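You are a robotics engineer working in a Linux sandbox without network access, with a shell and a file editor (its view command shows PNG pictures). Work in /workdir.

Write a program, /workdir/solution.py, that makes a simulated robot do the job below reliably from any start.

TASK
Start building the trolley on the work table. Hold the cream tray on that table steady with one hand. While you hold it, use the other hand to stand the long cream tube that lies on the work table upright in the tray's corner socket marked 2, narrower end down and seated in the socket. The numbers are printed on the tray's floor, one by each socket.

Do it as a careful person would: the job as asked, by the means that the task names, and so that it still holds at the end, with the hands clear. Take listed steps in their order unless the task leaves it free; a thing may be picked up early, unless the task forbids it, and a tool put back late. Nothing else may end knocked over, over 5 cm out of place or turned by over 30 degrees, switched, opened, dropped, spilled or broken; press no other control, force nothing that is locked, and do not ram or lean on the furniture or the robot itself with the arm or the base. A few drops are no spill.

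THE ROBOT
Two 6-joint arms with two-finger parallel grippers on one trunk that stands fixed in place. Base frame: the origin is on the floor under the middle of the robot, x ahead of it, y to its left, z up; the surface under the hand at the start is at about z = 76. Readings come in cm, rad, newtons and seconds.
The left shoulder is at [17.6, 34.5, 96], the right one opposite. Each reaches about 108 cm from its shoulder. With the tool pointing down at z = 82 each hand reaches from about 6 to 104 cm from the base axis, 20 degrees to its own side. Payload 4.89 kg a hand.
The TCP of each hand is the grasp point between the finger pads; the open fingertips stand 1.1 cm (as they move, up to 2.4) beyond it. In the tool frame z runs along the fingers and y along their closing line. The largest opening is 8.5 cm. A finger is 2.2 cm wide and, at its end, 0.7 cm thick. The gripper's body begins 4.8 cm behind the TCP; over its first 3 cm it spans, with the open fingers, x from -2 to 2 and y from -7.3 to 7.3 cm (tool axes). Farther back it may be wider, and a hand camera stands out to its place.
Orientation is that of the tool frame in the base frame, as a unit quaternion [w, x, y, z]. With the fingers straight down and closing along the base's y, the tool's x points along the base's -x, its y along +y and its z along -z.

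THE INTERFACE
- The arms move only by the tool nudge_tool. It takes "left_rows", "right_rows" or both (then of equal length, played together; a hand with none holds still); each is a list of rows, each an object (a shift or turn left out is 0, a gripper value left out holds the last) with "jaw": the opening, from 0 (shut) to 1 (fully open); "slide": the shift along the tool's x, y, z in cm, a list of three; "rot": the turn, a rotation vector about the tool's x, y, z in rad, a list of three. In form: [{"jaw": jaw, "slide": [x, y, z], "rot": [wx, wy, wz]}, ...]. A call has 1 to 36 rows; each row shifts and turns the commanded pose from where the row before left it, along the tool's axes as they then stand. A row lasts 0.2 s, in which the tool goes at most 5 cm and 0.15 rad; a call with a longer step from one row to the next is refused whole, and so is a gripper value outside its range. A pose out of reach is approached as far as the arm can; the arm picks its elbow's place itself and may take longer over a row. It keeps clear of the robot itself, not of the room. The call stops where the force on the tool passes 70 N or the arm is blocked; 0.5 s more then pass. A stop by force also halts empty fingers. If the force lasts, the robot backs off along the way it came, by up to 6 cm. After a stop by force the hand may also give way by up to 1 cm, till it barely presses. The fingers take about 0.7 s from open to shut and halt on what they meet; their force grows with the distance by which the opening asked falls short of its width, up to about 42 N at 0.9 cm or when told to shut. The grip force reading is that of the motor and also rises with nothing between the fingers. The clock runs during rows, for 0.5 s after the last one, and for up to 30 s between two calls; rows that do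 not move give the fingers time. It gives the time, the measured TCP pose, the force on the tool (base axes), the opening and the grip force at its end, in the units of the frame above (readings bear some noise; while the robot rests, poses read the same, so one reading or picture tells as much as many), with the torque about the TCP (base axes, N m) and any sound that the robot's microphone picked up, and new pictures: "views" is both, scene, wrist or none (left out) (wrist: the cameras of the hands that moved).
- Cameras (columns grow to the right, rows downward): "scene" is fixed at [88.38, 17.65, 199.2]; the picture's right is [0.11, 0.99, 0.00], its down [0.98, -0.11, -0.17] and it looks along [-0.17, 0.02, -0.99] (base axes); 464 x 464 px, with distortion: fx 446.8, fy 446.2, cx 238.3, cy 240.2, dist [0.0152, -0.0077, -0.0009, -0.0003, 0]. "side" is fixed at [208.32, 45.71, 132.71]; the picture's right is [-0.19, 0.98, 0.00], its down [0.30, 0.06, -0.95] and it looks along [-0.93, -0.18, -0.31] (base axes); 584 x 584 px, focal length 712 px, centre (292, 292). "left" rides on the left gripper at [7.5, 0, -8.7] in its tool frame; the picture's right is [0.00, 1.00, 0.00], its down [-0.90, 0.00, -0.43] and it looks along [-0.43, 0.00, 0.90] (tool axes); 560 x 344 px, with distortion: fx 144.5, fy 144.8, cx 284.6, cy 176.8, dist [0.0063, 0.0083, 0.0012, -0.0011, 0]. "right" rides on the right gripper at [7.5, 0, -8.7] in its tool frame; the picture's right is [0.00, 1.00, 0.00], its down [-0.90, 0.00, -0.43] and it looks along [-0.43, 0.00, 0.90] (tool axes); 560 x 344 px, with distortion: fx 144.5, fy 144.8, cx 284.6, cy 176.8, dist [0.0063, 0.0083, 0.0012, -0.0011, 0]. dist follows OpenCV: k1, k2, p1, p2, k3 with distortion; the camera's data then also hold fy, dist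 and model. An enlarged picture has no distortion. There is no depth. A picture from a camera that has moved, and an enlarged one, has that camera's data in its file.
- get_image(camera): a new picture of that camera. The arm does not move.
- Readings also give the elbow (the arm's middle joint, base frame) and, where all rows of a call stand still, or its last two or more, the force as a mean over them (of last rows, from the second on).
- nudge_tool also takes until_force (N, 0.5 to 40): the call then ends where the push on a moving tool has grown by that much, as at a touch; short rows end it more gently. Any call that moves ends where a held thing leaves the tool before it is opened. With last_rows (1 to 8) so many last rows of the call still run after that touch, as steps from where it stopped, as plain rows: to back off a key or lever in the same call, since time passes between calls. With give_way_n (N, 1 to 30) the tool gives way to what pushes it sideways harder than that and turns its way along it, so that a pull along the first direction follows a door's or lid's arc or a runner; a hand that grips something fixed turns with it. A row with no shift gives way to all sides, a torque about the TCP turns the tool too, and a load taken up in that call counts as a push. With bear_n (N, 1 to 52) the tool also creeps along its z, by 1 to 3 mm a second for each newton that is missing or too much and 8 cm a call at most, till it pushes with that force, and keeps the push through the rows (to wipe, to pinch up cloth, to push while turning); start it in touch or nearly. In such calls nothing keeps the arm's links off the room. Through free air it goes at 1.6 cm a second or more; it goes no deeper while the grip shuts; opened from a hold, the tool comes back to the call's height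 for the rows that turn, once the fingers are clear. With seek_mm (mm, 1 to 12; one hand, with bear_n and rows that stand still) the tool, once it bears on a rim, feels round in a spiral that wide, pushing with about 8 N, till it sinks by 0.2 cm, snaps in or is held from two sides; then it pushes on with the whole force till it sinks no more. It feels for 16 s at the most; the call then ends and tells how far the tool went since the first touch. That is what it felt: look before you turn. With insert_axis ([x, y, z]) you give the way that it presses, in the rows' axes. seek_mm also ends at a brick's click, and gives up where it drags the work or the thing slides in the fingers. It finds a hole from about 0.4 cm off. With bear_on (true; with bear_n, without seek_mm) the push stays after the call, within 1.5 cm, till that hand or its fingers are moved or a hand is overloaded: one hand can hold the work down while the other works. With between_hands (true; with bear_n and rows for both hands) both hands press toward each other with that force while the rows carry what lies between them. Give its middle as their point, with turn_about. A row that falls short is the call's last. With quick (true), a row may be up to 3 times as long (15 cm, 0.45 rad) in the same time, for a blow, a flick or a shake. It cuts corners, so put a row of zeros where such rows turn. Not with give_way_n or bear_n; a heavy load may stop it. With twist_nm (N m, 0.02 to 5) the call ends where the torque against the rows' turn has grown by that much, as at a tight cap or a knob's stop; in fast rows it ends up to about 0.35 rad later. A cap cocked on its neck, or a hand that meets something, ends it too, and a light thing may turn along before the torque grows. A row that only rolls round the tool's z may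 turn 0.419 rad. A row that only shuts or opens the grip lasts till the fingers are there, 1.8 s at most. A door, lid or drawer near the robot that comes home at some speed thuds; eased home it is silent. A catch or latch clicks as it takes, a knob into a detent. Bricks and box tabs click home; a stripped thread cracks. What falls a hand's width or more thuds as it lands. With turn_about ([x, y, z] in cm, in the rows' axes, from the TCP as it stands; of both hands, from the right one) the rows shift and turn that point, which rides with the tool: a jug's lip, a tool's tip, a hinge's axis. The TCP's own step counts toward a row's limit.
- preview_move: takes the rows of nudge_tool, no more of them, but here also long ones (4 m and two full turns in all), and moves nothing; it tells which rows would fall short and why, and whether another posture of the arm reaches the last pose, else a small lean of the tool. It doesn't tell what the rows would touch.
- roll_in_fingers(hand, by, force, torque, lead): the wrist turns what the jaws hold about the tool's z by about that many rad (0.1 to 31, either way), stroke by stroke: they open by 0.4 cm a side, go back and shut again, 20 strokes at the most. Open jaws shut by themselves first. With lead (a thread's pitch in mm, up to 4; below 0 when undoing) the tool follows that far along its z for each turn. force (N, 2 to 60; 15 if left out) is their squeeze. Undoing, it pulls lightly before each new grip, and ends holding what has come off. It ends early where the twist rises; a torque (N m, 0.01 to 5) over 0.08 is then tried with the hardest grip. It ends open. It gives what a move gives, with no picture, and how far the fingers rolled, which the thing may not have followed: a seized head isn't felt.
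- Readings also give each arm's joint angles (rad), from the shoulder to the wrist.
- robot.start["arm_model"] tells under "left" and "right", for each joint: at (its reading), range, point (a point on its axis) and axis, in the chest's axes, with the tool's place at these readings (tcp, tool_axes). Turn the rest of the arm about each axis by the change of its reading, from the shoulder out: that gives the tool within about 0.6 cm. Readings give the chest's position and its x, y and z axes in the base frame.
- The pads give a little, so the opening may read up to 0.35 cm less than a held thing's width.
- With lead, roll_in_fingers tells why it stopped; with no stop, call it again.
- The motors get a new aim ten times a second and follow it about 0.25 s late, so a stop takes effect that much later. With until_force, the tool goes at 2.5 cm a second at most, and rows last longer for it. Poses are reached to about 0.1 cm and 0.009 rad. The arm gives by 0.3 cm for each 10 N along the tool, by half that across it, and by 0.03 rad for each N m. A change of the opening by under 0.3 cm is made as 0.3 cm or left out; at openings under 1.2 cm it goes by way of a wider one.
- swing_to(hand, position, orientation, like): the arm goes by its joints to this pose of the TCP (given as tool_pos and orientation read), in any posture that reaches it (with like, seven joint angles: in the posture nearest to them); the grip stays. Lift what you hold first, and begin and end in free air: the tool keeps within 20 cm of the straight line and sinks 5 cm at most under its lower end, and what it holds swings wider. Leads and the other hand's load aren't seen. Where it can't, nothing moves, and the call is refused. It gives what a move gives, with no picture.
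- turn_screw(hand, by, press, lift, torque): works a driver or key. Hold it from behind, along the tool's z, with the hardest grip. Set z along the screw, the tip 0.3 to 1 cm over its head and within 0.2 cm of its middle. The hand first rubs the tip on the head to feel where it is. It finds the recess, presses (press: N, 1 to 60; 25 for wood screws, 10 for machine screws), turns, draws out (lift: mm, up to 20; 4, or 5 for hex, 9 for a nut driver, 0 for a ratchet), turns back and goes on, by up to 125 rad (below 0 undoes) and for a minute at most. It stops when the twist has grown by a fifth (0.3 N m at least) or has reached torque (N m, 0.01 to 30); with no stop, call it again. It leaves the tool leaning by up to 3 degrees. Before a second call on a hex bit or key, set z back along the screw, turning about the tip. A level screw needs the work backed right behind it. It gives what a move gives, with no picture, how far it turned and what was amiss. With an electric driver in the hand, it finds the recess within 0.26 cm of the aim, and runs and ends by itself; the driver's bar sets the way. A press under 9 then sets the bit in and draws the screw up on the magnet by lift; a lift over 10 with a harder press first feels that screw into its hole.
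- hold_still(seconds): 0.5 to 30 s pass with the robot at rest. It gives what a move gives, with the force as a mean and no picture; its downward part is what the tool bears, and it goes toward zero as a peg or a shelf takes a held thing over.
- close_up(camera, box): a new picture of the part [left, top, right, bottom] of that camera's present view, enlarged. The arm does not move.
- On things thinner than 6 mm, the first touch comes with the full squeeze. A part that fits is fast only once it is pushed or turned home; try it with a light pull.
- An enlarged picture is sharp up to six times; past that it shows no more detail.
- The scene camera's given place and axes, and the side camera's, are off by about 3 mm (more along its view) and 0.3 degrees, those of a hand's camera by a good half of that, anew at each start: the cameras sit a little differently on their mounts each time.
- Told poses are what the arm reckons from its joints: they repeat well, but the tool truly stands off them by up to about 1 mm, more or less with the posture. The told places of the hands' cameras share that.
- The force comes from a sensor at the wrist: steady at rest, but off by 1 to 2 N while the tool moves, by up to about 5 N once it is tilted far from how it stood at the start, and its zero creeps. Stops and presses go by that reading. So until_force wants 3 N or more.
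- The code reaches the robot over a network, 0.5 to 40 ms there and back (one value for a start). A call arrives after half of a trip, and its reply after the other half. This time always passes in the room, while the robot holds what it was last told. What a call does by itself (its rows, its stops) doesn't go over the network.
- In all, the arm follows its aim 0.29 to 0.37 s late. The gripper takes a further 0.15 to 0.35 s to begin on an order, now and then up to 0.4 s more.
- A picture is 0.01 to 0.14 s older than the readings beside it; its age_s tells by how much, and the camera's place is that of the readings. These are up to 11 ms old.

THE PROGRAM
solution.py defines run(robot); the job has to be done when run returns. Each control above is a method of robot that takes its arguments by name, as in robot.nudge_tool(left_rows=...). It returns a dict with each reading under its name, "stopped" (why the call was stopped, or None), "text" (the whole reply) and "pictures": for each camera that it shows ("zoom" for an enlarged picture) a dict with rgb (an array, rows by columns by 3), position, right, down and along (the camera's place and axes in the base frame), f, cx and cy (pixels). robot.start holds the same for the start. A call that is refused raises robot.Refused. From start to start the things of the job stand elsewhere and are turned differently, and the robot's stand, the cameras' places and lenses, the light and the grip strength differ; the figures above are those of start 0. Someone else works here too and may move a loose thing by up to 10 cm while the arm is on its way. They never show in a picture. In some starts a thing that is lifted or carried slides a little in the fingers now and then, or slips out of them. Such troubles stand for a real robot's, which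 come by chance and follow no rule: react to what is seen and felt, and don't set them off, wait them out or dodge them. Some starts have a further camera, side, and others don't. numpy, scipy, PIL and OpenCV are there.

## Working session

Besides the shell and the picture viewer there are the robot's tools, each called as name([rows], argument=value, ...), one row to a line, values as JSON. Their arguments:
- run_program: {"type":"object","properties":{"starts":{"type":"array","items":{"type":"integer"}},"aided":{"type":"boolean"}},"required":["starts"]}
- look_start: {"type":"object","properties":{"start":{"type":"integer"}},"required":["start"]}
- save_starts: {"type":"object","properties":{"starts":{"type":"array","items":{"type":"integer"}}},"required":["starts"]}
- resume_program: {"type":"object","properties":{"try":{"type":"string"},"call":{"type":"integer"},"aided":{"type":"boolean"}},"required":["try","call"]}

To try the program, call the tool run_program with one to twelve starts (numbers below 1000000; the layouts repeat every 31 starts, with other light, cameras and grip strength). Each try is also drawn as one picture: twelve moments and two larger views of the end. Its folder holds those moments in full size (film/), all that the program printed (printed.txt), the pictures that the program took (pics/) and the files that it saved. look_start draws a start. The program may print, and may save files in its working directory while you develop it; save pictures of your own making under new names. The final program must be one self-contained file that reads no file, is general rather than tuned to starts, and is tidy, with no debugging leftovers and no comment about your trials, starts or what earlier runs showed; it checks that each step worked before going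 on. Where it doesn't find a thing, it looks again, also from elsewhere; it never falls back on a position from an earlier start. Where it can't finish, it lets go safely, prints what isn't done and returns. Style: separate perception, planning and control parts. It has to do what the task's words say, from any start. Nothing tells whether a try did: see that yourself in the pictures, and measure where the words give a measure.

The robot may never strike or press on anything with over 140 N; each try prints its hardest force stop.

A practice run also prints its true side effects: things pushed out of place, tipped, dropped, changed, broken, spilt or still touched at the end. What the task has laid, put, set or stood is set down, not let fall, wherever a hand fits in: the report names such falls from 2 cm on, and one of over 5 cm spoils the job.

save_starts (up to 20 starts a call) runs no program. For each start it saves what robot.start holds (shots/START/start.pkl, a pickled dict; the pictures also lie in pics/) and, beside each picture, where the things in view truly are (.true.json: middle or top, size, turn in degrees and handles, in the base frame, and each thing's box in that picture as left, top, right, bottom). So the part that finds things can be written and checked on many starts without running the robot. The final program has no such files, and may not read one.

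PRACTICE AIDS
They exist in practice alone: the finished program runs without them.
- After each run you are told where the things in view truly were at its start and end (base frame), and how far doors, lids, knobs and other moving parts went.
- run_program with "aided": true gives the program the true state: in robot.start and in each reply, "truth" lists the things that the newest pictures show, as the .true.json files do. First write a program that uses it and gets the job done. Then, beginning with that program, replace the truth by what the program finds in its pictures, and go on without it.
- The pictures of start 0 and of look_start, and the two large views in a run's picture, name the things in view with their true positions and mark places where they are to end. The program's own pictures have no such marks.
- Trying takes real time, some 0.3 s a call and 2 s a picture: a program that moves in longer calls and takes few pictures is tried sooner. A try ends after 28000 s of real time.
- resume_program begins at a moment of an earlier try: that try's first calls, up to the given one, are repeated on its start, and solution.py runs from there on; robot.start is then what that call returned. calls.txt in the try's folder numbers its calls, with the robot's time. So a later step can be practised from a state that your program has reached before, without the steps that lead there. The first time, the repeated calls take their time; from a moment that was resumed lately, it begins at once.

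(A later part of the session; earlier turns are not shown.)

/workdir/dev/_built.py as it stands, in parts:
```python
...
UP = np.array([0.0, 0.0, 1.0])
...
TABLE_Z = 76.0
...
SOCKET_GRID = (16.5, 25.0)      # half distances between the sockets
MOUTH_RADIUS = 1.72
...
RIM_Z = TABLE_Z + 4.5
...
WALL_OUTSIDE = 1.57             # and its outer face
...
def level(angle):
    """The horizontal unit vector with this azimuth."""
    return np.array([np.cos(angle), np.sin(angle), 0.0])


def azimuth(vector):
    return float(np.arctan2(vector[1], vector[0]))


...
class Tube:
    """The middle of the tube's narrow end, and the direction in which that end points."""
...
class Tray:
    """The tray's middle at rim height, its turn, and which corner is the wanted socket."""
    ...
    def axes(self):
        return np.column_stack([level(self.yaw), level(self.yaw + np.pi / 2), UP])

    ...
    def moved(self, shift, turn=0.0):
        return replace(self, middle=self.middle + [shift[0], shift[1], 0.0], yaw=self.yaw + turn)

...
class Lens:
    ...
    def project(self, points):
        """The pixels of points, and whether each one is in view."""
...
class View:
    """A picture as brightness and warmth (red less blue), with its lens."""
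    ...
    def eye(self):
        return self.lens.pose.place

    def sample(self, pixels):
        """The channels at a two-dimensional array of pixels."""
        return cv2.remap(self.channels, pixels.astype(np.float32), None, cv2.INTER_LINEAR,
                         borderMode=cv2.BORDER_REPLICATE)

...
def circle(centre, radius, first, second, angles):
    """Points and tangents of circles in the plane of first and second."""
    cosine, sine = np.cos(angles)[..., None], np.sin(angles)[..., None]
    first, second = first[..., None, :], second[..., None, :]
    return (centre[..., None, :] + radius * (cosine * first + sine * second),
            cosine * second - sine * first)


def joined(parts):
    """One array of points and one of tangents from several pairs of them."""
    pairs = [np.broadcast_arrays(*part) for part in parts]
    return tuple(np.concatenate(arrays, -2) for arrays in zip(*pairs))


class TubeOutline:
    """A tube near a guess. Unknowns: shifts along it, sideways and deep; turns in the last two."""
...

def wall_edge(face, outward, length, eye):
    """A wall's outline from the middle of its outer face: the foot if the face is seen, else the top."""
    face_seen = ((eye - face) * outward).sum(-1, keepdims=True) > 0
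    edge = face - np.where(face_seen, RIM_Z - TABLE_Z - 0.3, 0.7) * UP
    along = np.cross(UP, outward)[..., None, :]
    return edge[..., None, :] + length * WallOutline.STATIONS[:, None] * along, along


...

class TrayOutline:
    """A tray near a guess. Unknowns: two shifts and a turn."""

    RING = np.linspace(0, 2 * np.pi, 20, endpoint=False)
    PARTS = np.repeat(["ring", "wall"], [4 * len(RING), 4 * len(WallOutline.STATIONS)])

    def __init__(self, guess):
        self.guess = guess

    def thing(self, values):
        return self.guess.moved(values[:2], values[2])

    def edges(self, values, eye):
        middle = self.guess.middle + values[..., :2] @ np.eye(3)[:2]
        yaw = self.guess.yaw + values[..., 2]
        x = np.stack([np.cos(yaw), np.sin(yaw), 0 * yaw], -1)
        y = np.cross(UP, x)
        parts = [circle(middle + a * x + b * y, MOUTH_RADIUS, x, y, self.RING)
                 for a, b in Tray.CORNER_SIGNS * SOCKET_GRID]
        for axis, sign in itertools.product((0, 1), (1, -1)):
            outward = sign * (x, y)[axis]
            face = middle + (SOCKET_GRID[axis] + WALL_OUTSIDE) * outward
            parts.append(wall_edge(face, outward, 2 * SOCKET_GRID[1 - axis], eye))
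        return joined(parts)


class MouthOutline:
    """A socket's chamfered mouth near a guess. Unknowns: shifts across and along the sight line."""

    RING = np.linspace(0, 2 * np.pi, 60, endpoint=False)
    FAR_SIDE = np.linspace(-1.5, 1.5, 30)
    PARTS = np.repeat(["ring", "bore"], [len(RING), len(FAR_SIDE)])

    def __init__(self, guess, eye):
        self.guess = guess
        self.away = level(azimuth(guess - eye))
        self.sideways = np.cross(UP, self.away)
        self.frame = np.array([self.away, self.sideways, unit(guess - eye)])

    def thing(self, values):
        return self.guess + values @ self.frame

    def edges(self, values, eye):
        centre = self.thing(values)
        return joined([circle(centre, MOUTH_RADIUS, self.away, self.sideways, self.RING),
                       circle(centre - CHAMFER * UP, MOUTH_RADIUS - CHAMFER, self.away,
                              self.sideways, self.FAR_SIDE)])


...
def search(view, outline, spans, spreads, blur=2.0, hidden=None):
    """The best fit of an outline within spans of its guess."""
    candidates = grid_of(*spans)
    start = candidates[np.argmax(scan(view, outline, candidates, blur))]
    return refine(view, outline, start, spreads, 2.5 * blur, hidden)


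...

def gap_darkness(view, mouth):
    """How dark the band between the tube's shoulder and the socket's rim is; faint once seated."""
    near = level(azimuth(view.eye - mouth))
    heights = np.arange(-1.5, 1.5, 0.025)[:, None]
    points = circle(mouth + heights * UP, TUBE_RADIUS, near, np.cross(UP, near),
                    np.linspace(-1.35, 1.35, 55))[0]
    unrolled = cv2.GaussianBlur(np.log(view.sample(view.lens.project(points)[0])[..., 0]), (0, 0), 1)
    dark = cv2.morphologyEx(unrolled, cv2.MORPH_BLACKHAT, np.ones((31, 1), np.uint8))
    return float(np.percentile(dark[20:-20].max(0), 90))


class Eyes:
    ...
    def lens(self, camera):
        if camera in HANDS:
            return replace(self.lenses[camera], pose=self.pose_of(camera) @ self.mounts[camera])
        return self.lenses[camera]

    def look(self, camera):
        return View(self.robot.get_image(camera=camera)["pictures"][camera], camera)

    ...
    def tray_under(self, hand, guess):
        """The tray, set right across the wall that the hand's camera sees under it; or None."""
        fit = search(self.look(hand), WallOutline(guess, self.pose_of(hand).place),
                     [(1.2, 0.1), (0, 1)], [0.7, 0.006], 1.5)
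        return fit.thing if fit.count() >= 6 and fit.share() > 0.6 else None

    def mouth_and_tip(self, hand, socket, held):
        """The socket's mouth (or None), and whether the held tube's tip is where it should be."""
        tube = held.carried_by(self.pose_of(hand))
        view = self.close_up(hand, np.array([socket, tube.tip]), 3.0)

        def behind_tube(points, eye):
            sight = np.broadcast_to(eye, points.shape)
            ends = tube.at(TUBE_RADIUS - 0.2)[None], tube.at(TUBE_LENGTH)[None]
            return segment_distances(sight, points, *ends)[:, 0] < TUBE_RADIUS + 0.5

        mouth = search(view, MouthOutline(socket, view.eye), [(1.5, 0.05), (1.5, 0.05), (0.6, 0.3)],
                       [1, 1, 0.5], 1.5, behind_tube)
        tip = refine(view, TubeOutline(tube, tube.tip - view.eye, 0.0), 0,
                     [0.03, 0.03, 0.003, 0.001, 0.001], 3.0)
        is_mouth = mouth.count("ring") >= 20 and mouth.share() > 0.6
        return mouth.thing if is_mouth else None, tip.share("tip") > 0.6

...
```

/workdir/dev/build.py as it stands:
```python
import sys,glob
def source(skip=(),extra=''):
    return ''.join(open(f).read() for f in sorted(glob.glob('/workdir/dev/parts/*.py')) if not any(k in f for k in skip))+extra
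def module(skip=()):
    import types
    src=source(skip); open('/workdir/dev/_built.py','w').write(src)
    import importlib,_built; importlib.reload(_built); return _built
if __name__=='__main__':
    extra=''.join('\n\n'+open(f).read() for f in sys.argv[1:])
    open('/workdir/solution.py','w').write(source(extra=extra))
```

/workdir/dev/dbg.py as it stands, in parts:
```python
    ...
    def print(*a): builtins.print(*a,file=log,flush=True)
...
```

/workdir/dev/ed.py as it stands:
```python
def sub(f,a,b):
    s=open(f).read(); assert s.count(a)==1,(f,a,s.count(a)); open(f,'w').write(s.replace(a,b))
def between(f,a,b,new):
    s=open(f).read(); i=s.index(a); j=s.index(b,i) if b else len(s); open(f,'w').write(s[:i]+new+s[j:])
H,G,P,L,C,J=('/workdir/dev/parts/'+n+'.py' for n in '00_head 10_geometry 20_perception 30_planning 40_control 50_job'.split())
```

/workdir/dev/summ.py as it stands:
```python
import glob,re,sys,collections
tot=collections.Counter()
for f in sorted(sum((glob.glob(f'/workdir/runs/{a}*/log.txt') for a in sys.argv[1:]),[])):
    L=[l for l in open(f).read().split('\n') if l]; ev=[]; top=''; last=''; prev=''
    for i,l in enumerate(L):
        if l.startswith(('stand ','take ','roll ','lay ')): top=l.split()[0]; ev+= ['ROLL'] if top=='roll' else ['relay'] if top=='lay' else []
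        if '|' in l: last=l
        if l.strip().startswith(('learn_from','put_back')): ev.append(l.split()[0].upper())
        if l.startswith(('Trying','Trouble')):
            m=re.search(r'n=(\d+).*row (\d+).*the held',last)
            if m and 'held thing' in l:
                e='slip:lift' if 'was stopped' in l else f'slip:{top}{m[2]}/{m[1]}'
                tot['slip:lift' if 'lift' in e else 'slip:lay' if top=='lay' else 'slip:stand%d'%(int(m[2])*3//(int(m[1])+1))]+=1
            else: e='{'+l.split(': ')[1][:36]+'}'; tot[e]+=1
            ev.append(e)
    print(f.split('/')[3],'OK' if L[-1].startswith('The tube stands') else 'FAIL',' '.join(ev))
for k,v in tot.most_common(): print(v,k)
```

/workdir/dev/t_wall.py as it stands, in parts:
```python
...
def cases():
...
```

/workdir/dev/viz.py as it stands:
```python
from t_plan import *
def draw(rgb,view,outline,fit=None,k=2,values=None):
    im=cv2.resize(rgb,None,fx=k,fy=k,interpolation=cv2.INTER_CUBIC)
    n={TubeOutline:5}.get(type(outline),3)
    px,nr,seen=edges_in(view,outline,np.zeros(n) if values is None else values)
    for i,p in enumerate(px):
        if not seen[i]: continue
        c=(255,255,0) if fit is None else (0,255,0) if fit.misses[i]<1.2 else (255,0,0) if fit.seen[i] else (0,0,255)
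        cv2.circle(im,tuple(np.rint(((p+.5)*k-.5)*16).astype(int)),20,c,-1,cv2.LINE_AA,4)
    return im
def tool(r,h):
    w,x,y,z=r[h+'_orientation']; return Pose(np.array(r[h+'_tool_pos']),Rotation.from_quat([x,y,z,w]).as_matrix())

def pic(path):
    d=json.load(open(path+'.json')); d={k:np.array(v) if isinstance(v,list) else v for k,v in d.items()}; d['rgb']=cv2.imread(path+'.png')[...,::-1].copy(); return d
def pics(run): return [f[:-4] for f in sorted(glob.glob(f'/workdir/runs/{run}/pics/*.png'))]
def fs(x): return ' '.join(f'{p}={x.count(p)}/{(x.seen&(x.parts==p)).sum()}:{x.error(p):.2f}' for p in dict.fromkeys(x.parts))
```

```bash
cd /workdir/dev; python - <<'EOF'
from ed import *
between(P,'def wall_edge(','class MouthOutline:','''class TrayOutline:
    """A tray near a guess. Unknowns: two shifts and a turn."""

    RING = np.linspace(0, 2 * np.pi, 20, endpoint=False)
    WALL = np.linspace(-0.82, 0.82, 32)
    PARTS = np.repeat(["ring", "wall"], [4 * len(RING), 4 * len(WALL)])

    def __init__(self, guess):
        self.guess = guess

    def thing(self, values):
        return self.guess.moved(values[:2], values[2])

    def edges(self, values, eye):
        middle = self.guess.middle + values[..., :2] @ np.eye(3)[:2]
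        yaw = self.guess.yaw + values[..., 2]
        x = np.stack([np.cos(yaw), np.sin(yaw), 0 * yaw], -1)
        y = np.cross(UP, x)
        parts = [circle(middle + a * x + b * y, MOUTH_RADIUS, x, y, self.RING)
                 for a, b in Tray.CORNER_SIGNS * SOCKET_GRID]
        for out, along, (reach, span) in ((x, y, SOCKET_GRID), (-x, y, SOCKET_GRID),
                                          (y, x, SOCKET_GRID[::-1]), (-y, x, SOCKET_GRID[::-1])):
            face = middle + (reach + WALL_OUTSIDE) * out
            face_seen = ((eye - face) * out).sum(-1, keepdims=True) > 0
            face = face - np.where(face_seen, RIM_Z - TABLE_Z - 0.3, 0.7) * UP
            parts.append((face[..., None, :] + span * self.WALL[:, None] * along[..., None, :],
                          along[..., None, :]))
        return joined(parts)


''')
sub(P,'''def gap_darkness(''','''def wall_shift(view, tray, place):
    """The shift that puts the wall nearest to a place where the cream colour ends; or None."""
    local = ((place - tray.middle) @ tray.axes)[:2]
    axis = np.argmax(abs(local) - SOCKET_GRID)
    outward = np.sign(local[axis]) * tray.axes[:, axis]
    offsets = np.linspace(-3.0, 3.0, 121)
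    across = tray.middle + (SOCKET_GRID[axis] + WALL_OUTSIDE + offsets[:, None]) * outward
    along = np.linspace(-0.8, 0.8, 60)[:, None] * SOCKET_GRID[1 - axis] * tray.axes[:, 1 - axis]
    pixels, seen = view.lens.project(across[:, None] + along)
    if seen.all(0).sum() < 8:
        return None
    brightness, warmth = np.moveaxis(view.sample(pixels[:, seen.all(0)]), -1, 0)
    profile = np.median(warmth / brightness, axis=1)
    edge = ndimage.gaussian_filter1d(profile, 2, order=1)[8:-8].argmin() + 8
    return offsets[edge] * outward if profile[edge - 8] - profile[edge + 8] > 0.08 else None


def gap_darkness(''')
between(P,'        fit = search(self.look(hand), WallOutline','    def mouth_and_tip','''        shift = wall_shift(self.look(hand), guess, self.pose_of(hand).place)
        return None if shift is None else guess.moved(shift)

''')
EOF
cat > /tmp/t.py <<'EOF'
from t_wall import *
rng=np.random.default_rng(0)
for name,p,d,v,tray,ax,sg in cases():
    n=tray.axes[:,ax]*sg; out=name
    place=tray.middle+n*(SOCKET_GRID[ax]+.7)
    for k in (-1,-.5,0,.5,1,2,-2,3,-3,4,-4,8,-8):
        g=tray.moved(k*n+rng.normal(0,.5)*tray.axes[:,1-ax],rng.normal(0,.003))
        f=wall_shift(v,g,place)
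        out+=f' {(g.moved(f).middle-tray.middle)@n:6.2f}' if f is not None else '   ----'
    print(out,os.path.basename(p))
EOF
python - < /tmp/t.py
```

```text
015_start1   ----   ----   ----   ----   ----   ----   ----   ----   ----   ----   ----   ----   ---- 062_right
015_start2   ----   ----   ----   ----   ----   ----   ----   ----   ----   ----   ----   ----   ---- 101_right
015_start3   0.25   0.25   0.25   0.25   0.30   0.25   0.25   0.40   ----   ----   ----   ----   ---- 064_right
015_start4   0.35   0.35   0.30   0.35   0.35   0.35   0.35   0.40   ----   ----   ----   ----   ---- 051_right
015_start5   0.15   0.05   0.05   0.05   0.05   0.10   0.05   0.40   ----   ----   ----   ----   ---- 025_left
015_start6   0.35   0.35   0.35   0.35   0.35   0.35   0.35   0.40   ----   ----   ----   ----   ---- 091_right
015_start7  -0.05  -0.10  -0.05  -0.05  -0.05  -0.05  -0.05   ----  -1.40   ----  -1.40   ----   ---- 065_left
015_start8   0.05   0.05   0.10   0.05   0.00   0.05   0.10   0.40   ----   ----   ----   ----   ---- 065_right
020_start100  -0.20  -0.20  -0.20  -0.15  -0.15  -0.20  -0.15   ----  -0.40   ----  -1.55   ----   ---- 057_left
020_start101   0.15   0.10   0.15   0.15   0.10   0.15   0.15   0.40  -1.15   ----   ----   ----   ---- 069_right
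020_start102   0.05  -0.00  -0.00   0.05   0.05   0.00   0.05   0.40   ----   ----   ----   ----   ---- 025_left
020_start103   0.05  -0.05   0.05  -0.05  -0.05   0.00  -0.05   ----   ----   ----   ----   ----   ---- 048_right
020_start104  -0.00   0.05   0.00   0.05   0.00   0.05   0.05   0.40  -1.35   ----  -1.40   ----   ---- 159_left
020_start105   0.20   0.30   0.30   0.25   0.30   0.35   0.40   0.40   ----   ----   ----   ----   ---- 044_left
020_start106   0.20   0.20   0.20   0.20   0.15   0.20   0.15   0.40  -1.15   ----  -1.40   ----   ---- 025_left
020_start107   0.30   0.35   0.30   0.35   0.25   0.30   0.20   0.40   ----   ----   ----   ----   ---- 145_right
020_start108  -0.00   0.05  -0.00   0.05   0.05   0.05   0.10   0.40  -0.40   ----   ----   ----   ---- 068_right
020_start109   0.20   0.15   0.15   0.15   0.15   0.15   0.10   0.40  -1.15   ----  -1.40   ----   ---- 046_left
020_start110   0.25   0.20   0.30   0.30   0.25   0.25   0.30   0.40   ----   ----   ----   ----   ---- 063_right
020_start111   ----   ----   ----   ----   ----   ----   ----   ----   ----   ----   ----   ----   ---- 079_left
021_start112   0.25   0.30   0.30   0.30   0.25   0.25   0.25   0.40   ----   ----   ----   ----   ---- 052_right
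021_start113   0.05   0.05  -0.00   0.05   0.05  -0.05  -0.00   ----  -1.25   ----  -1.40   ----   ---- 027_left
021_start114  -0.00  -0.10   0.00   0.00   0.00  -0.05  -0.00   ----   ----   ----   ----   ----   ---- 041_right
021_start115   0.50   0.50   0.45   0.45   0.45   0.50   0.50   0.50   ----   ----   ----   ----   ---- 122_right
021_start116   0.05   0.05   0.00   0.00   0.00   0.00  -0.00   0.40   ----   ----   ----   ----   ---- 028_left
021_start117   0.25   0.25   0.25   0.25   0.25   0.25   0.25   0.40   ----   ----   ----   ----   ---- 052_right
021_start118   0.25   0.20   0.20   0.25   0.20   0.25   0.25   0.40   ----   ----   ----   ----   ---- 064_right
021_start119   0.15   0.20   0.10   0.15   0.15   0.10   0.05   0.40  -1.25   ----  -1.40   ----   ---- 041_left
021_start120  -0.00  -0.00  -0.00   0.00   0.00   0.00  -0.00   0.40   ----   ----   ----   ----   ---- 028_left
021_start121   0.45   0.50   0.40   0.45   0.35   0.35   0.35   0.40  -1.00   ----   ----   ----   ---- 027_left
021_start122   0.30   0.15   0.25   0.25   0.25   0.20   0.20   0.40   ----   ----   ----   ----   ---- 088_right
021_start123   0.10   0.10   0.10   0.15   0.15   0.15   0.10   0.40   ----   ----   ----   ----   ---- 052_right
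```

```bash
cd /workdir/dev; python - <<'EOF'
from ed import *
sub(P,'''    edge = ndimage.gaussian_filter1d(profile, 2, order=1)[8:-8].argmin() + 8
    return offsets[edge] * outward if profile[edge - 8] - profile[edge + 8] > 0.08 else None
''','''    edge = ndimage.gaussian_filter1d(profile, 2, order=1).argmin()
    is_clear = abs(offsets[edge]) < 2.3 and profile[edge - 8] - profile[edge + 8] > 0.13
    return offsets[edge] * outward if is_clear else None
''')
EOF
python - < /tmp/t.py
```

```text
015_start1   ----   ----   ----   ----   ----   ----   ----   ----   ----   ----   ----   ----   ---- 062_right
015_start2   ----   ----   ----   ----   ----   ----   ----   ----   ----   ----   ----   ----   ---- 101_right
015_start3   0.25   0.25   0.25   0.25   0.30   0.25   0.25   ----   ----   ----   ----   ----   ---- 064_right
015_start4   0.35   0.35   0.30   0.35   0.35   0.35   ----   ----   ----   ----   ----   ----   ---- 051_right
015_start5   0.15   0.05   0.05   0.05   0.05   0.10   0.05   ----   ----   ----   ----   ----   ---- 025_left
015_start6   0.35   0.35   0.35   0.35   0.35   0.35   ----   ----   ----   ----   ----   ----   ---- 091_right
015_start7  -0.05  -0.10  -0.05  -0.05  -0.05  -0.05  -0.05   ----   ----   ----   ----   ----   ---- 065_left
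015_start8   0.05   0.05   0.10   0.05   0.00   0.05   0.10   ----   ----   ----   ----   ----   ---- 065_right
020_start100  -0.20  -0.20  -0.20  -0.15  -0.15  -0.20  -0.15   ----   ----   ----   ----   ----   ---- 057_left
020_start101   0.15   0.10   0.15   0.15   0.10   0.15   0.15   ----   ----   ----   ----   ----   ---- 069_right
020_start102   0.05  -0.00  -0.00   0.05   0.05   0.00   0.05   ----   ----   ----   ----   ----   ---- 025_left
020_start103   0.05  -0.05   0.05  -0.05  -0.05   0.00  -0.05   ----   ----   ----   ----   ----   ---- 048_right
020_start104  -0.00   0.05   0.00   0.05   0.00   0.05   0.05   ----   ----   ----   ----   ----   ---- 159_left
020_start105   0.20   0.30   0.30   0.25   0.30   0.35   ----   ----   ----   ----   ----   ----   ---- 044_left
020_start106   0.20   0.20   0.20   0.20   0.15   0.20   0.15   ----   ----   ----   ----   ----   ---- 025_left
020_start107   0.30   0.35   0.30   0.35   0.25   0.30   0.20   ----   ----   ----   ----   ----   ---- 145_right
020_start108  -0.00   0.05  -0.00   0.05   0.05   0.05   0.10   ----   ----   ----   ----   ----   ---- 068_right
020_start109   0.20   0.15   0.15   0.15   0.15   0.15   0.10   ----   ----   ----   ----   ----   ---- 046_left
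020_start110   0.25   0.20   0.30   0.30   0.25   0.25   ----   ----   ----   ----   ----   ----   ---- 063_right
020_start111   ----   ----   ----   ----   ----   ----   ----   ----   ----   ----   ----   ----   ---- 079_left
021_start112   0.25   0.30   0.30   0.30   0.25   0.25   0.25   ----   ----   ----   ----   ----   ---- 052_right
021_start113   0.05   0.05  -0.00   0.05   0.05  -0.05  -0.00   ----   ----   ----   ----   ----   ---- 027_left
021_start114  -0.00  -0.10   0.00   0.00   0.00  -0.05  -0.00   ----   ----   ----   ----   ----   ---- 041_right
021_start115   0.50   0.50   0.45   0.45   0.45   0.50   ----   ----   ----   ----   ----   ----   ---- 122_right
021_start116   0.05   0.05   0.00   0.00   0.00   0.00  -0.00   ----   ----   ----   ----   ----   ---- 028_left
021_start117   0.25   0.25   0.25   0.25   0.25   0.25   0.25   ----   ----   ----   ----   ----   ---- 052_right
021_start118   0.25   0.20   0.20   0.25   0.20   0.25   0.25   ----   ----   ----   ----   ----   ---- 064_right
021_start119   0.15   0.20   0.10   0.15   0.15   0.10   0.05   ----   ----   ----   ----   ----   ---- 041_left
021_start120  -0.00  -0.00  -0.00   0.00   0.00   0.00  -0.00   ----   ----   ----   ----   ----   ---- 028_left
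021_start121   0.45   0.50   0.40   0.45   0.35   0.35   ----   ----   ----   ----   ----   ----   ---- 027_left
021_start122   0.30   0.15   0.25   0.25   0.25   0.20   0.20   ----   ----   ----   ----   ----   ---- 088_right
021_start123   0.10   0.10   0.10   0.15   0.15   0.15   0.10   ----   ----   ----   ----   ----   ---- 052_right
```

```bash
cd /workdir/dev; python build.py dbg.py
```

```text
(no output)
```

run_program(starts=[124,125,126,127,128,129,130,131,132,133,134,135])

```text
start 124: the program ran to its end; ended at 310 s after 154 calls; force stops 0; side effects: none; picture: runs/022_start124/film.png
truly, at the start (base frame, cm): base tray middle [93.0, 37.2, 78.3], turned -6.0 degrees; trolley post middle [70.2, -15.1, 77.7], turned -124.0 degrees; base tray socket number 2 top [106.8, 10.6, 78.5], turned -6.0 degrees
truly, at the end (base frame, cm): base tray middle [93.1, 37.5, 78.3], turned -6.0 degrees; trolley post middle [106.7, 10.9, 95.5], turned 180.0 degrees; base tray socket number 2 top [106.7, 10.9, 78.5], turned -6.0 degrees

start 125: the program ran to its end; ended at 182 s after 83 calls; force stops 0; side effects: none; picture: runs/022_start125/film.png
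truly, at the start (base frame, cm): base tray middle [80.2, 36.0, 78.3], turned 20.0 degrees; trolley post middle [75.2, -15.1, 77.7], turned -124.0 degrees; base tray socket number 2 top [104.4, 18.3, 78.5], turned 20.0 degrees
truly, at the end (base frame, cm): base tray middle [80.0, 35.9, 78.3], turned 20.0 degrees; trolley post middle [104.1, 18.1, 95.5], turned -30.0 degrees; base tray socket number 2 top [104.1, 18.1, 78.5], turned 20.0 degrees

start 126: the program ran to its end; ended at 148 s after 68 calls; force stops 0; side effects: none; picture: runs/022_start126/film.png
truly, at the start (base frame, cm): base tray middle [79.3, 32.5, 78.3], turned 163.0 degrees; trolley post middle [80.2, -20.1, 77.7], turned -124.0 degrees; base tray socket number 2 top [70.7, 61.2, 78.5], turned 163.0 degrees
truly, at the end (base frame, cm): base tray middle [79.3, 32.5, 78.3], turned 163.0 degrees; trolley post middle [70.6, 61.2, 95.5], turned 54.0 degrees; base tray socket number 2 top [70.6, 61.2, 78.5], turned 163.0 degrees

start 127: the program ran to its end; ended at 130 s after 58 calls; force stops 0; side effects: none; picture: runs/022_start127/film.png
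truly, at the start (base frame, cm): base tray middle [87.2, 34.8, 78.3], turned 159.0 degrees; trolley post middle [75.2, -10.1, 77.7], turned -124.0 degrees; base tray socket number 2 top [80.7, 64.0, 78.5], turned 159.0 degrees
truly, at the end (base frame, cm): base tray middle [87.0, 34.5, 78.3], turned 159.0 degrees; trolley post middle [80.3, 63.7, 95.5], turned 2.0 degrees; base tray socket number 2 top [80.3, 63.7, 78.5], turned 159.0 degrees

start 128: the program ran to its end; ended at 193 s after 86 calls; force stops 0; side effects: none; picture: runs/022_start128/film.png
truly, at the start (base frame, cm): base tray middle [79.9, 42.0, 78.3], turned 50.0 degrees; trolley post middle [70.2, -15.1, 77.7], turned -124.0 degrees; base tray socket number 2 top [109.6, 38.3, 78.5], turned 50.0 degrees
truly, at the end (base frame, cm): base tray middle [79.9, 41.8, 78.3], turned 50.0 degrees; trolley post middle [109.6, 38.3, 95.5], turned 43.0 degrees; base tray socket number 2 top [109.6, 38.3, 78.5], turned 50.0 degrees

start 129: the program ran to its end; ended at 78 s after 38 calls; force stops 0; side effects: none; picture: runs/022_start129/film.png
truly, at the start (base frame, cm): base tray middle [75.4, 25.1, 78.3], turned -2.0 degrees; trolley post middle [60.2, -20.1, 77.7], turned -124.0 degrees; base tray socket number 2 top [91.2, -0.4, 78.5], turned -2.0 degrees
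truly, at the end (base frame, cm): base tray middle [75.2, 25.1, 78.3], turned -2.0 degrees; trolley post middle [91.0, -0.4, 95.5], turned 17.0 degrees; base tray socket number 2 top [91.0, -0.4, 78.5], turned -2.0 degrees

start 130: the program ran to its end; ended at 409 s after 212 calls; force stops 0; side effects: none; picture: runs/022_start130/film.png
truly, at the start (base frame, cm): base tray middle [79.3, 36.5, 78.3], turned 41.0 degrees; trolley post middle [75.2, -15.1, 77.7], turned -124.0 degrees; base tray socket number 2 top [108.2, 28.6, 78.5], turned 41.0 degrees
truly, at the end (base frame, cm): base tray middle [79.3, 36.3, 78.3], turned 42.0 degrees; trolley post middle [108.3, 28.5, 95.5], turned -123.0 degrees; base tray socket number 2 top [108.3, 28.5, 78.5], turned 42.0 degrees
Not done: the tube isn't seen standing in the socket.

start 131: the program ran to its end; ended at 118 s after 62 calls; force stops 0; side effects: none; picture: runs/022_start131/film.png
truly, at the start (base frame, cm): base tray middle [92.9, 43.5, 78.3], turned -129.0 degrees; trolley post middle [75.2, -10.1, 77.7], turned -124.0 degrees; base tray socket number 2 top [63.1, 46.4, 78.5], turned -129.0 degrees
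truly, at the end (base frame, cm): base tray middle [92.8, 43.6, 78.3], turned -129.0 degrees; trolley post middle [62.9, 46.6, 95.5], turned 45.0 degrees; base tray socket number 2 top [62.9, 46.6, 78.5], turned -129.0 degrees

start 132: the program ran to its end; ended at 361 s after 179 calls; force stops 0; side effects: none; picture: runs/022_start132/film.png
truly, at the start (base frame, cm): base tray middle [80.5, 39.8, 78.3], turned 122.0 degrees; trolley post middle [80.2, -15.1, 77.7], turned -124.0 degrees; base tray socket number 2 top [92.8, 67.1, 78.5], turned 122.0 degrees
truly, at the end (base frame, cm): base tray middle [79.6, 40.5, 78.3], turned 124.0 degrees; trolley post middle [91.0, 68.2, 95.5], turned -76.0 degrees; base tray socket number 2 top [91.0, 68.2, 78.5], turned 124.0 degrees

start 133: the program ran to its end; ended at 112 s after 58 calls; force stops 0; side effects: none; picture: runs/022_start133/film.png
truly, at the start (base frame, cm): base tray middle [102.5, 20.8, 78.3], turned -113.0 degrees; trolley post middle [75.2, -20.1, 77.7], turned -124.0 degrees; base tray socket number 2 top [73.0, 15.5, 78.5], turned -113.0 degrees
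truly, at the end (base frame, cm): base tray middle [102.5, 20.8, 78.3], turned -113.0 degrees; trolley post middle [73.0, 15.5, 95.5], turned 5.0 degrees; base tray socket number 2 top [73.0, 15.5, 78.5], turned -113.0 degrees

start 134: the program ran to its end; ended at 106 s after 50 calls; force stops 0; side effects: none; picture: runs/022_start134/film.png
truly, at the start (base frame, cm): base tray middle [66.7, 20.5, 78.3], turned 74.0 degrees; trolley post middle [50.2, -30.1, 77.7], turned -124.0 degrees; base tray socket number 2 top [95.3, 29.3, 78.5], turned 74.0 degrees
truly, at the end (base frame, cm): base tray middle [66.7, 20.5, 78.3], turned 74.0 degrees; trolley post middle [95.3, 29.3, 95.5], turned -71.0 degrees; base tray socket number 2 top [95.3, 29.3, 78.5], turned 74.0 degrees

start 135: the program ran to its end; ended at 112 s after 57 calls; force stops 0; side effects: none; picture: runs/022_start135/film.png
truly, at the start (base frame, cm): base tray middle [90.3, 41.1, 78.3], turned -47.0 degrees; trolley post middle [75.2, -15.1, 77.7], turned -124.0 degrees; base tray socket number 2 top [83.5, 11.9, 78.5], turned -47.0 degrees
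truly, at the end (base frame, cm): base tray middle [90.1, 41.2, 78.3], turned -47.0 degrees; trolley post middle [83.1, 12.1, 95.5], turned 67.0 degrees; base tray socket number 2 top [83.1, 12.1, 78.5], turned -47.0 degrees
```

run_program(starts=[136,137,138,139,140,141,142,143,144,145,146,147])

```text
start 136: the program ran to its end; ended at 88 s after 46 calls; force stops 0; side effects: none; picture: runs/023_start136/film.png
truly, at the start (base frame, cm): base tray middle [75.8, 35.6, 78.3], turned -65.0 degrees; trolley post middle [75.2, -15.1, 77.7], turned -124.0 degrees; base tray socket number 2 top [59.9, 10.2, 78.5], turned -65.0 degrees
truly, at the end (base frame, cm): base tray middle [75.7, 35.6, 78.3], turned -66.0 degrees; trolley post middle [59.8, 10.3, 95.5], turned 29.0 degrees; base tray socket number 2 top [59.8, 10.3, 78.5], turned -66.0 degrees

start 137: the program ran to its end; ended at 106 s after 53 calls; force stops 0; side effects: none; picture: runs/023_start137/film.png
truly, at the start (base frame, cm): base tray middle [74.5, 30.5, 78.3], turned -159.0 degrees; trolley post middle [70.2, -15.1, 77.7], turned -124.0 degrees; base tray socket number 2 top [50.3, 48.1, 78.5], turned -159.0 degrees
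truly, at the end (base frame, cm): base tray middle [74.5, 30.6, 78.3], turned -159.0 degrees; trolley post middle [50.3, 48.1, 95.5], turned 50.0 degrees; base tray socket number 2 top [50.3, 48.1, 78.5], turned -159.0 degrees

start 138: the program ran to its end; ended at 122 s after 59 calls; force stops 0; side effects: none; picture: runs/023_start138/film.png
truly, at the start (base frame, cm): base tray middle [65.9, 18.8, 78.3], turned 76.0 degrees; trolley post middle [50.2, -30.1, 77.7], turned -124.0 degrees; base tray socket number 2 top [94.1, 28.8, 78.5], turned 76.0 degrees
truly, at the end (base frame, cm): base tray middle [65.8, 18.6, 78.3], turned 76.0 degrees; trolley post middle [94.0, 28.7, 95.5], turned -18.0 degrees; base tray socket number 2 top [94.0, 28.7, 78.5], turned 76.0 degrees

start 139: the program ran to its end; ended at 121 s after 58 calls; force stops 0; side effects: none; picture: runs/023_start139/film.png
truly, at the start (base frame, cm): base tray middle [63.5, 16.4, 78.3], turned 100.0 degrees; trolley post middle [50.2, -30.1, 77.7], turned -124.0 degrees; base tray socket number 2 top [85.3, 37.0, 78.5], turned 100.0 degrees
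truly, at the end (base frame, cm): base tray middle [63.5, 16.2, 78.3], turned 100.0 degrees; trolley post middle [85.2, 36.8, 95.5], turned -6.0 degrees; base tray socket number 2 top [85.2, 36.8, 78.5], turned 100.0 degrees

start 140: the program ran to its end; ended at 133 s after 72 calls; force stops 0; side effects: none; picture: runs/023_start140/film.png
truly, at the start (base frame, cm): base tray middle [72.5, 27.2, 78.3], turned 14.0 degrees; trolley post middle [50.2, -20.1, 77.7], turned -124.0 degrees; base tray socket number 2 top [94.7, 7.1, 78.5], turned 14.0 degrees
truly, at the end (base frame, cm): base tray middle [72.4, 27.4, 78.3], turned 14.0 degrees; trolley post middle [94.6, 7.3, 95.5], turned 13.0 degrees; base tray socket number 2 top [94.6, 7.3, 78.5], turned 14.0 degrees

start 141: the program ran to its end; ended at 132 s after 59 calls; force stops 0; side effects: none; picture: runs/023_start141/film.png
truly, at the start (base frame, cm): base tray middle [78.5, 46.1, 78.3], turned 33.0 degrees; trolley post middle [75.2, -10.1, 77.7], turned -124.0 degrees; base tray socket number 2 top [105.9, 34.0, 78.5], turned 33.0 degrees
truly, at the end (base frame, cm): base tray middle [78.5, 46.1, 78.3], turned 33.0 degrees; trolley post middle [105.9, 34.1, 95.5], turned -39.0 degrees; base tray socket number 2 top [105.9, 34.1, 78.5], turned 33.0 degrees

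start 142: the program ran to its end; ended at 128 s after 58 calls; force stops 0; side effects: none; picture: runs/023_start142/film.png
truly, at the start (base frame, cm): base tray middle [84.2, 24.4, 78.3], turned 100.0 degrees; trolley post middle [80.2, -20.1, 77.7], turned -124.0 degrees; base tray socket number 2 top [105.9, 45.1, 78.5], turned 100.0 degrees
truly, at the end (base frame, cm): base tray middle [84.0, 24.3, 78.3], turned 100.0 degrees; trolley post middle [105.6, 45.0, 95.5], turned 0.0 degrees; base tray socket number 2 top [105.6, 45.0, 78.5], turned 100.0 degrees

start 143: the program ran to its end; ended at 190 s after 86 calls; force stops 0; side effects: none; picture: runs/023_start143/film.png
truly, at the start (base frame, cm): base tray middle [94.5, 38.7, 78.3], turned 153.0 degrees; trolley post middle [80.2, -15.1, 77.7], turned -124.0 degrees; base tray socket number 2 top [91.0, 68.4, 78.5], turned 153.0 degrees
truly, at the end (base frame, cm): base tray middle [94.2, 38.8, 78.3], turned 153.0 degrees; trolley post middle [90.9, 68.5, 95.5], turned 0.0 degrees; base tray socket number 2 top [90.9, 68.5, 78.5], turned 153.0 degrees

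start 144: the program ran to its end; ended at 124 s after 65 calls; force stops 0; side effects: none; picture: runs/023_start144/film.png
truly, at the start (base frame, cm): base tray middle [87.9, 31.5, 78.3], turned -40.0 degrees; trolley post middle [80.2, -15.1, 77.7], turned -124.0 degrees; base tray socket number 2 top [84.6, 1.7, 78.5], turned -40.0 degrees
truly, at the end (base frame, cm): base tray middle [87.7, 31.5, 78.3], turned -40.0 degrees; trolley post middle [84.2, 1.7, 95.5], turned 27.0 degrees; base tray socket number 2 top [84.2, 1.7, 78.5], turned -40.0 degrees

start 145: the program ran to its end; ended at 284 s after 151 calls; force stops 0; side effects: none; picture: runs/023_start145/film.png
truly, at the start (base frame, cm): base tray middle [73.8, 10.7, 78.3], turned 77.0 degrees; trolley post middle [50.2, -30.1, 77.7], turned -124.0 degrees; base tray socket number 2 top [101.9, 21.0, 78.5], turned 77.0 degrees
truly, at the end (base frame, cm): base tray middle [73.7, 10.4, 78.3], turned 77.0 degrees; trolley post middle [101.7, 21.0, 95.5], turned -68.0 degrees; base tray socket number 2 top [101.7, 21.0, 78.5], turned 77.0 degrees

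start 146: the program ran to its end; ended at 399 s after 197 calls; force stops 0; side effects: none; picture: runs/023_start146/film.png
truly, at the start (base frame, cm): base tray middle [87.6, 34.6, 78.3], turned 145.0 degrees; trolley post middle [75.2, -15.1, 77.7], turned -124.0 degrees; base tray socket number 2 top [88.4, 64.5, 78.5], turned 145.0 degrees
truly, at the end (base frame, cm): base tray middle [87.5, 34.5, 78.3], turned 145.0 degrees; trolley post middle [88.3, 64.4, 95.5], turned 6.0 degrees; base tray socket number 2 top [88.3, 64.4, 78.5], turned 145.0 degrees
Not done: the tube isn't seen standing in the socket.

start 147: the program ran to its end; ended at 100 s after 50 calls; force stops 0; side effects: none; picture: runs/023_start147/film.png
truly, at the start (base frame, cm): base tray middle [84.4, 26.1, 78.3], turned 3.0 degrees; trolley post middle [75.2, -20.1, 77.7], turned -124.0 degrees; base tray socket number 2 top [102.0, 1.9, 78.5], turned 3.0 degrees
truly, at the end (base frame, cm): base tray middle [84.2, 26.1, 78.3], turned 3.0 degrees; trolley post middle [101.9, 1.9, 95.5], turned -26.0 degrees; base tray socket number 2 top [101.9, 1.9, 78.5], turned 3.0 degrees
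```

```bash
cd /workdir/dev; python summ.py 022 023; grep -c "tray_under -> None" ../runs/02[23]*/log.txt | grep -v :0
```

```text
022_start124 OK slip:lift relay slip:lay6/6 slip:stand6/16 {the left hand was stopped} relay slip:stand14/15 relay slip:lay8/16
022_start125 OK {the tube is no longer where it was s} slip:lift relay
022_start126 OK {the tube is no longer where it was s} relay
022_start127 OK relay
022_start128 OK relay {the tube isn't seen in the left hand} PUT_BACK
022_start129 OK 
022_start130 FAIL slip:lift relay slip:stand5/15 {the tube wasn't found.} {the tube wasn't found.} {the tube wasn't found.}
022_start131 OK slip:lift LEARN_FROM_RIM
022_start132 OK {the tube is no longer where it was s} relay slip:lay9/17 relay slip:stand18/18 slip:lift {the tube isn't seen in the left hand} PUT_BACK slip:lift
022_start133 OK {the tube is no longer where it was s} LEARN_FROM_RIM
022_start134 OK {the tube is no longer where it was s}
022_start135 OK {the tube is no longer where it was s} LEARN_FROM_RIM
023_start136 OK LEARN_FROM_RIM
023_start137 OK {the tube is no longer where it was s}
023_start138 OK relay
023_start139 OK relay
023_start140 OK slip:lift slip:lift
023_start141 OK relay
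023_start142 OK relay
023_start143 OK {the tube is no longer where it was s} slip:lift relay
023_start144 OK LEARN_FROM_RIM
023_start145 OK {the tube is no longer where it was s} slip:stand18/19 slip:lift slip:lift slip:lift slip:stand9/18 slip:lift
023_start146 FAIL relay slip:lift {the tube wasn't found.} {the tube wasn't found.} {the tube wasn't found.}
023_start147 OK {the tube is no longer where it was s}
14 slip:lift
10 {the tube is no longer where it was s}
6 {the tube wasn't found.}
3 slip:lay
3 slip:stand2
2 slip:stand1
2 {the tube isn't seen in the left hand}
1 {the left hand was stopped}
1 slip:stand0
```

```bash
cd /workdir/dev; for s in 022_start130 023_start146; do grep -B4 -A1 "is_standing" ../runs/$s/log.txt | cut -c1-250 | head -16; done; python - <<'EOF'
from viz import *
import re
tiles=[]
for run in ('022_start130','023_start146'):
    L=open(f'/workdir/runs/{run}/log.txt').read()
    n=int(re.search(r'# pic (\d+) scene.*\n.*\nis_standing',L)[1])
    p=pics(run)[3+n] if len([x for x in pics(run) if '000_' in x])==4 else pics(run)[2+n]
    d=pic(p); print(p,d['rgb'].shape)
    m=re.findall(r'enter -> \[ *([-\d.]+) +([-\d.]+) +([-\d.]+)',L)[-1]; mouth=np.array(m,float)
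    tube=Tube(mouth-2*UP,-UP); v=View(d,'scene')
    o=TubeOutline(tube, level(azimuth(tube.tip - v.eye)))
    fit=search(v,o,[(0, 1), (1.6, 0.1), (1.6, 0.1), (0, 1), (0, 1)], [0.1, 1, 1, 0.01, 0.01]); print(fs(fit),fit.thing)
    tiles.append(cv2.resize(draw(d['rgb'],v,TubeOutline(fit.thing,UP+[1,0,0]),fit,k=1),(600,600)))
cv2.imwrite('/tmp/a.png',np.hstack(tiles)[...,::-1])
EOF
```

```text
  | t=179.6 right n=28 [41.28, -61.89, 107.98] F=[0.2, 0.4, 0.0] w=5.0 g=0.1 
  | t=184.6 left n=22 [41.26, 61.87, 107.97] F=[0.4, 0.5, -0.7] w=8.53 g=0.0 
  # pic 31 scene f=4242
  refine -> Fit(Tube([107.91  27.53  78.77],[-0.003 -0.009 -1.   ]) body=41/88:1.26 spigot=12/12:0.31 collar=0/12:2.00 tip=1/11:1.76 butt=0/11:2.00)
is_standing -> False
survey 
--
Trouble: the tube wasn't found.
withdraw 
  # pic 61 scene f=4242
  refine -> Fit(Tube([107.91  27.53  78.77],[-0.003 -0.008 -1.   ]) body=42/88:1.24 spigot=12/12:0.31 collar=0/12:2.00 tip=1/11:1.76 butt=0/11:2.00)
is_standing -> False
survey 
--
Trouble: the tube wasn't found.
withdraw 
  | t=156.0 right n=30 [41.49, -61.97, 108.15] F=[0.3, 0.7, 0.1] w=4.96 g=0.0 
  | t=159.5 left n=14 [41.31, 61.89, 108.06] F=[0.3, -0.2, -0.2] w=8.53 g=0.2 
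  # pic 24 scene f=4962
  refine -> Fit(Tube([89.27 64.55 78.4 ],[-0.    -0.001 -1.   ]) body=41/88:1.16 spigot=5/12:1.31 collar=6/12:1.02 tip=5/11:1.21 butt=5/11:1.31)
is_standing -> False
survey 
--
Trouble: the tube wasn't found.
withdraw 
  # pic 54 scene f=4962
  refine -> Fit(Tube([89.27 64.55 78.41],[-0.    -0.001 -1.   ]) body=41/88:1.16 spigot=5/12:1.30 collar=6/12:1.03 tip=5/11:1.22 butt=5/11:1.32)
is_standing -> False
survey 
--
Trouble: the tube wasn't found.
withdraw 
/workdir/runs/022_start130/pics/112_zoom (464, 464, 3)
body=40/88:1.26 spigot=12/12:0.31 collar=0/12:1.97 tip=1/11:1.74 butt=1/11:1.83 Tube(tip=array([107.91121779,  27.52691004,  78.76590825]), heading=array([-0.00280133, -0.00872569, -0.99995801]))
/workdir/runs/023_start146/pics/096_zoom (464, 464, 3)
body=41/88:1.16 spigot=5/12:1.31 collar=6/12:1.02 tip=5/11:1.21 butt=5/11:1.32 Tube(tip=array([89.2717166 , 64.54952035, 78.40895119]), heading=array([-4.45796292e-04, -1.05712314e-03, -9.99999342e-01]))
```

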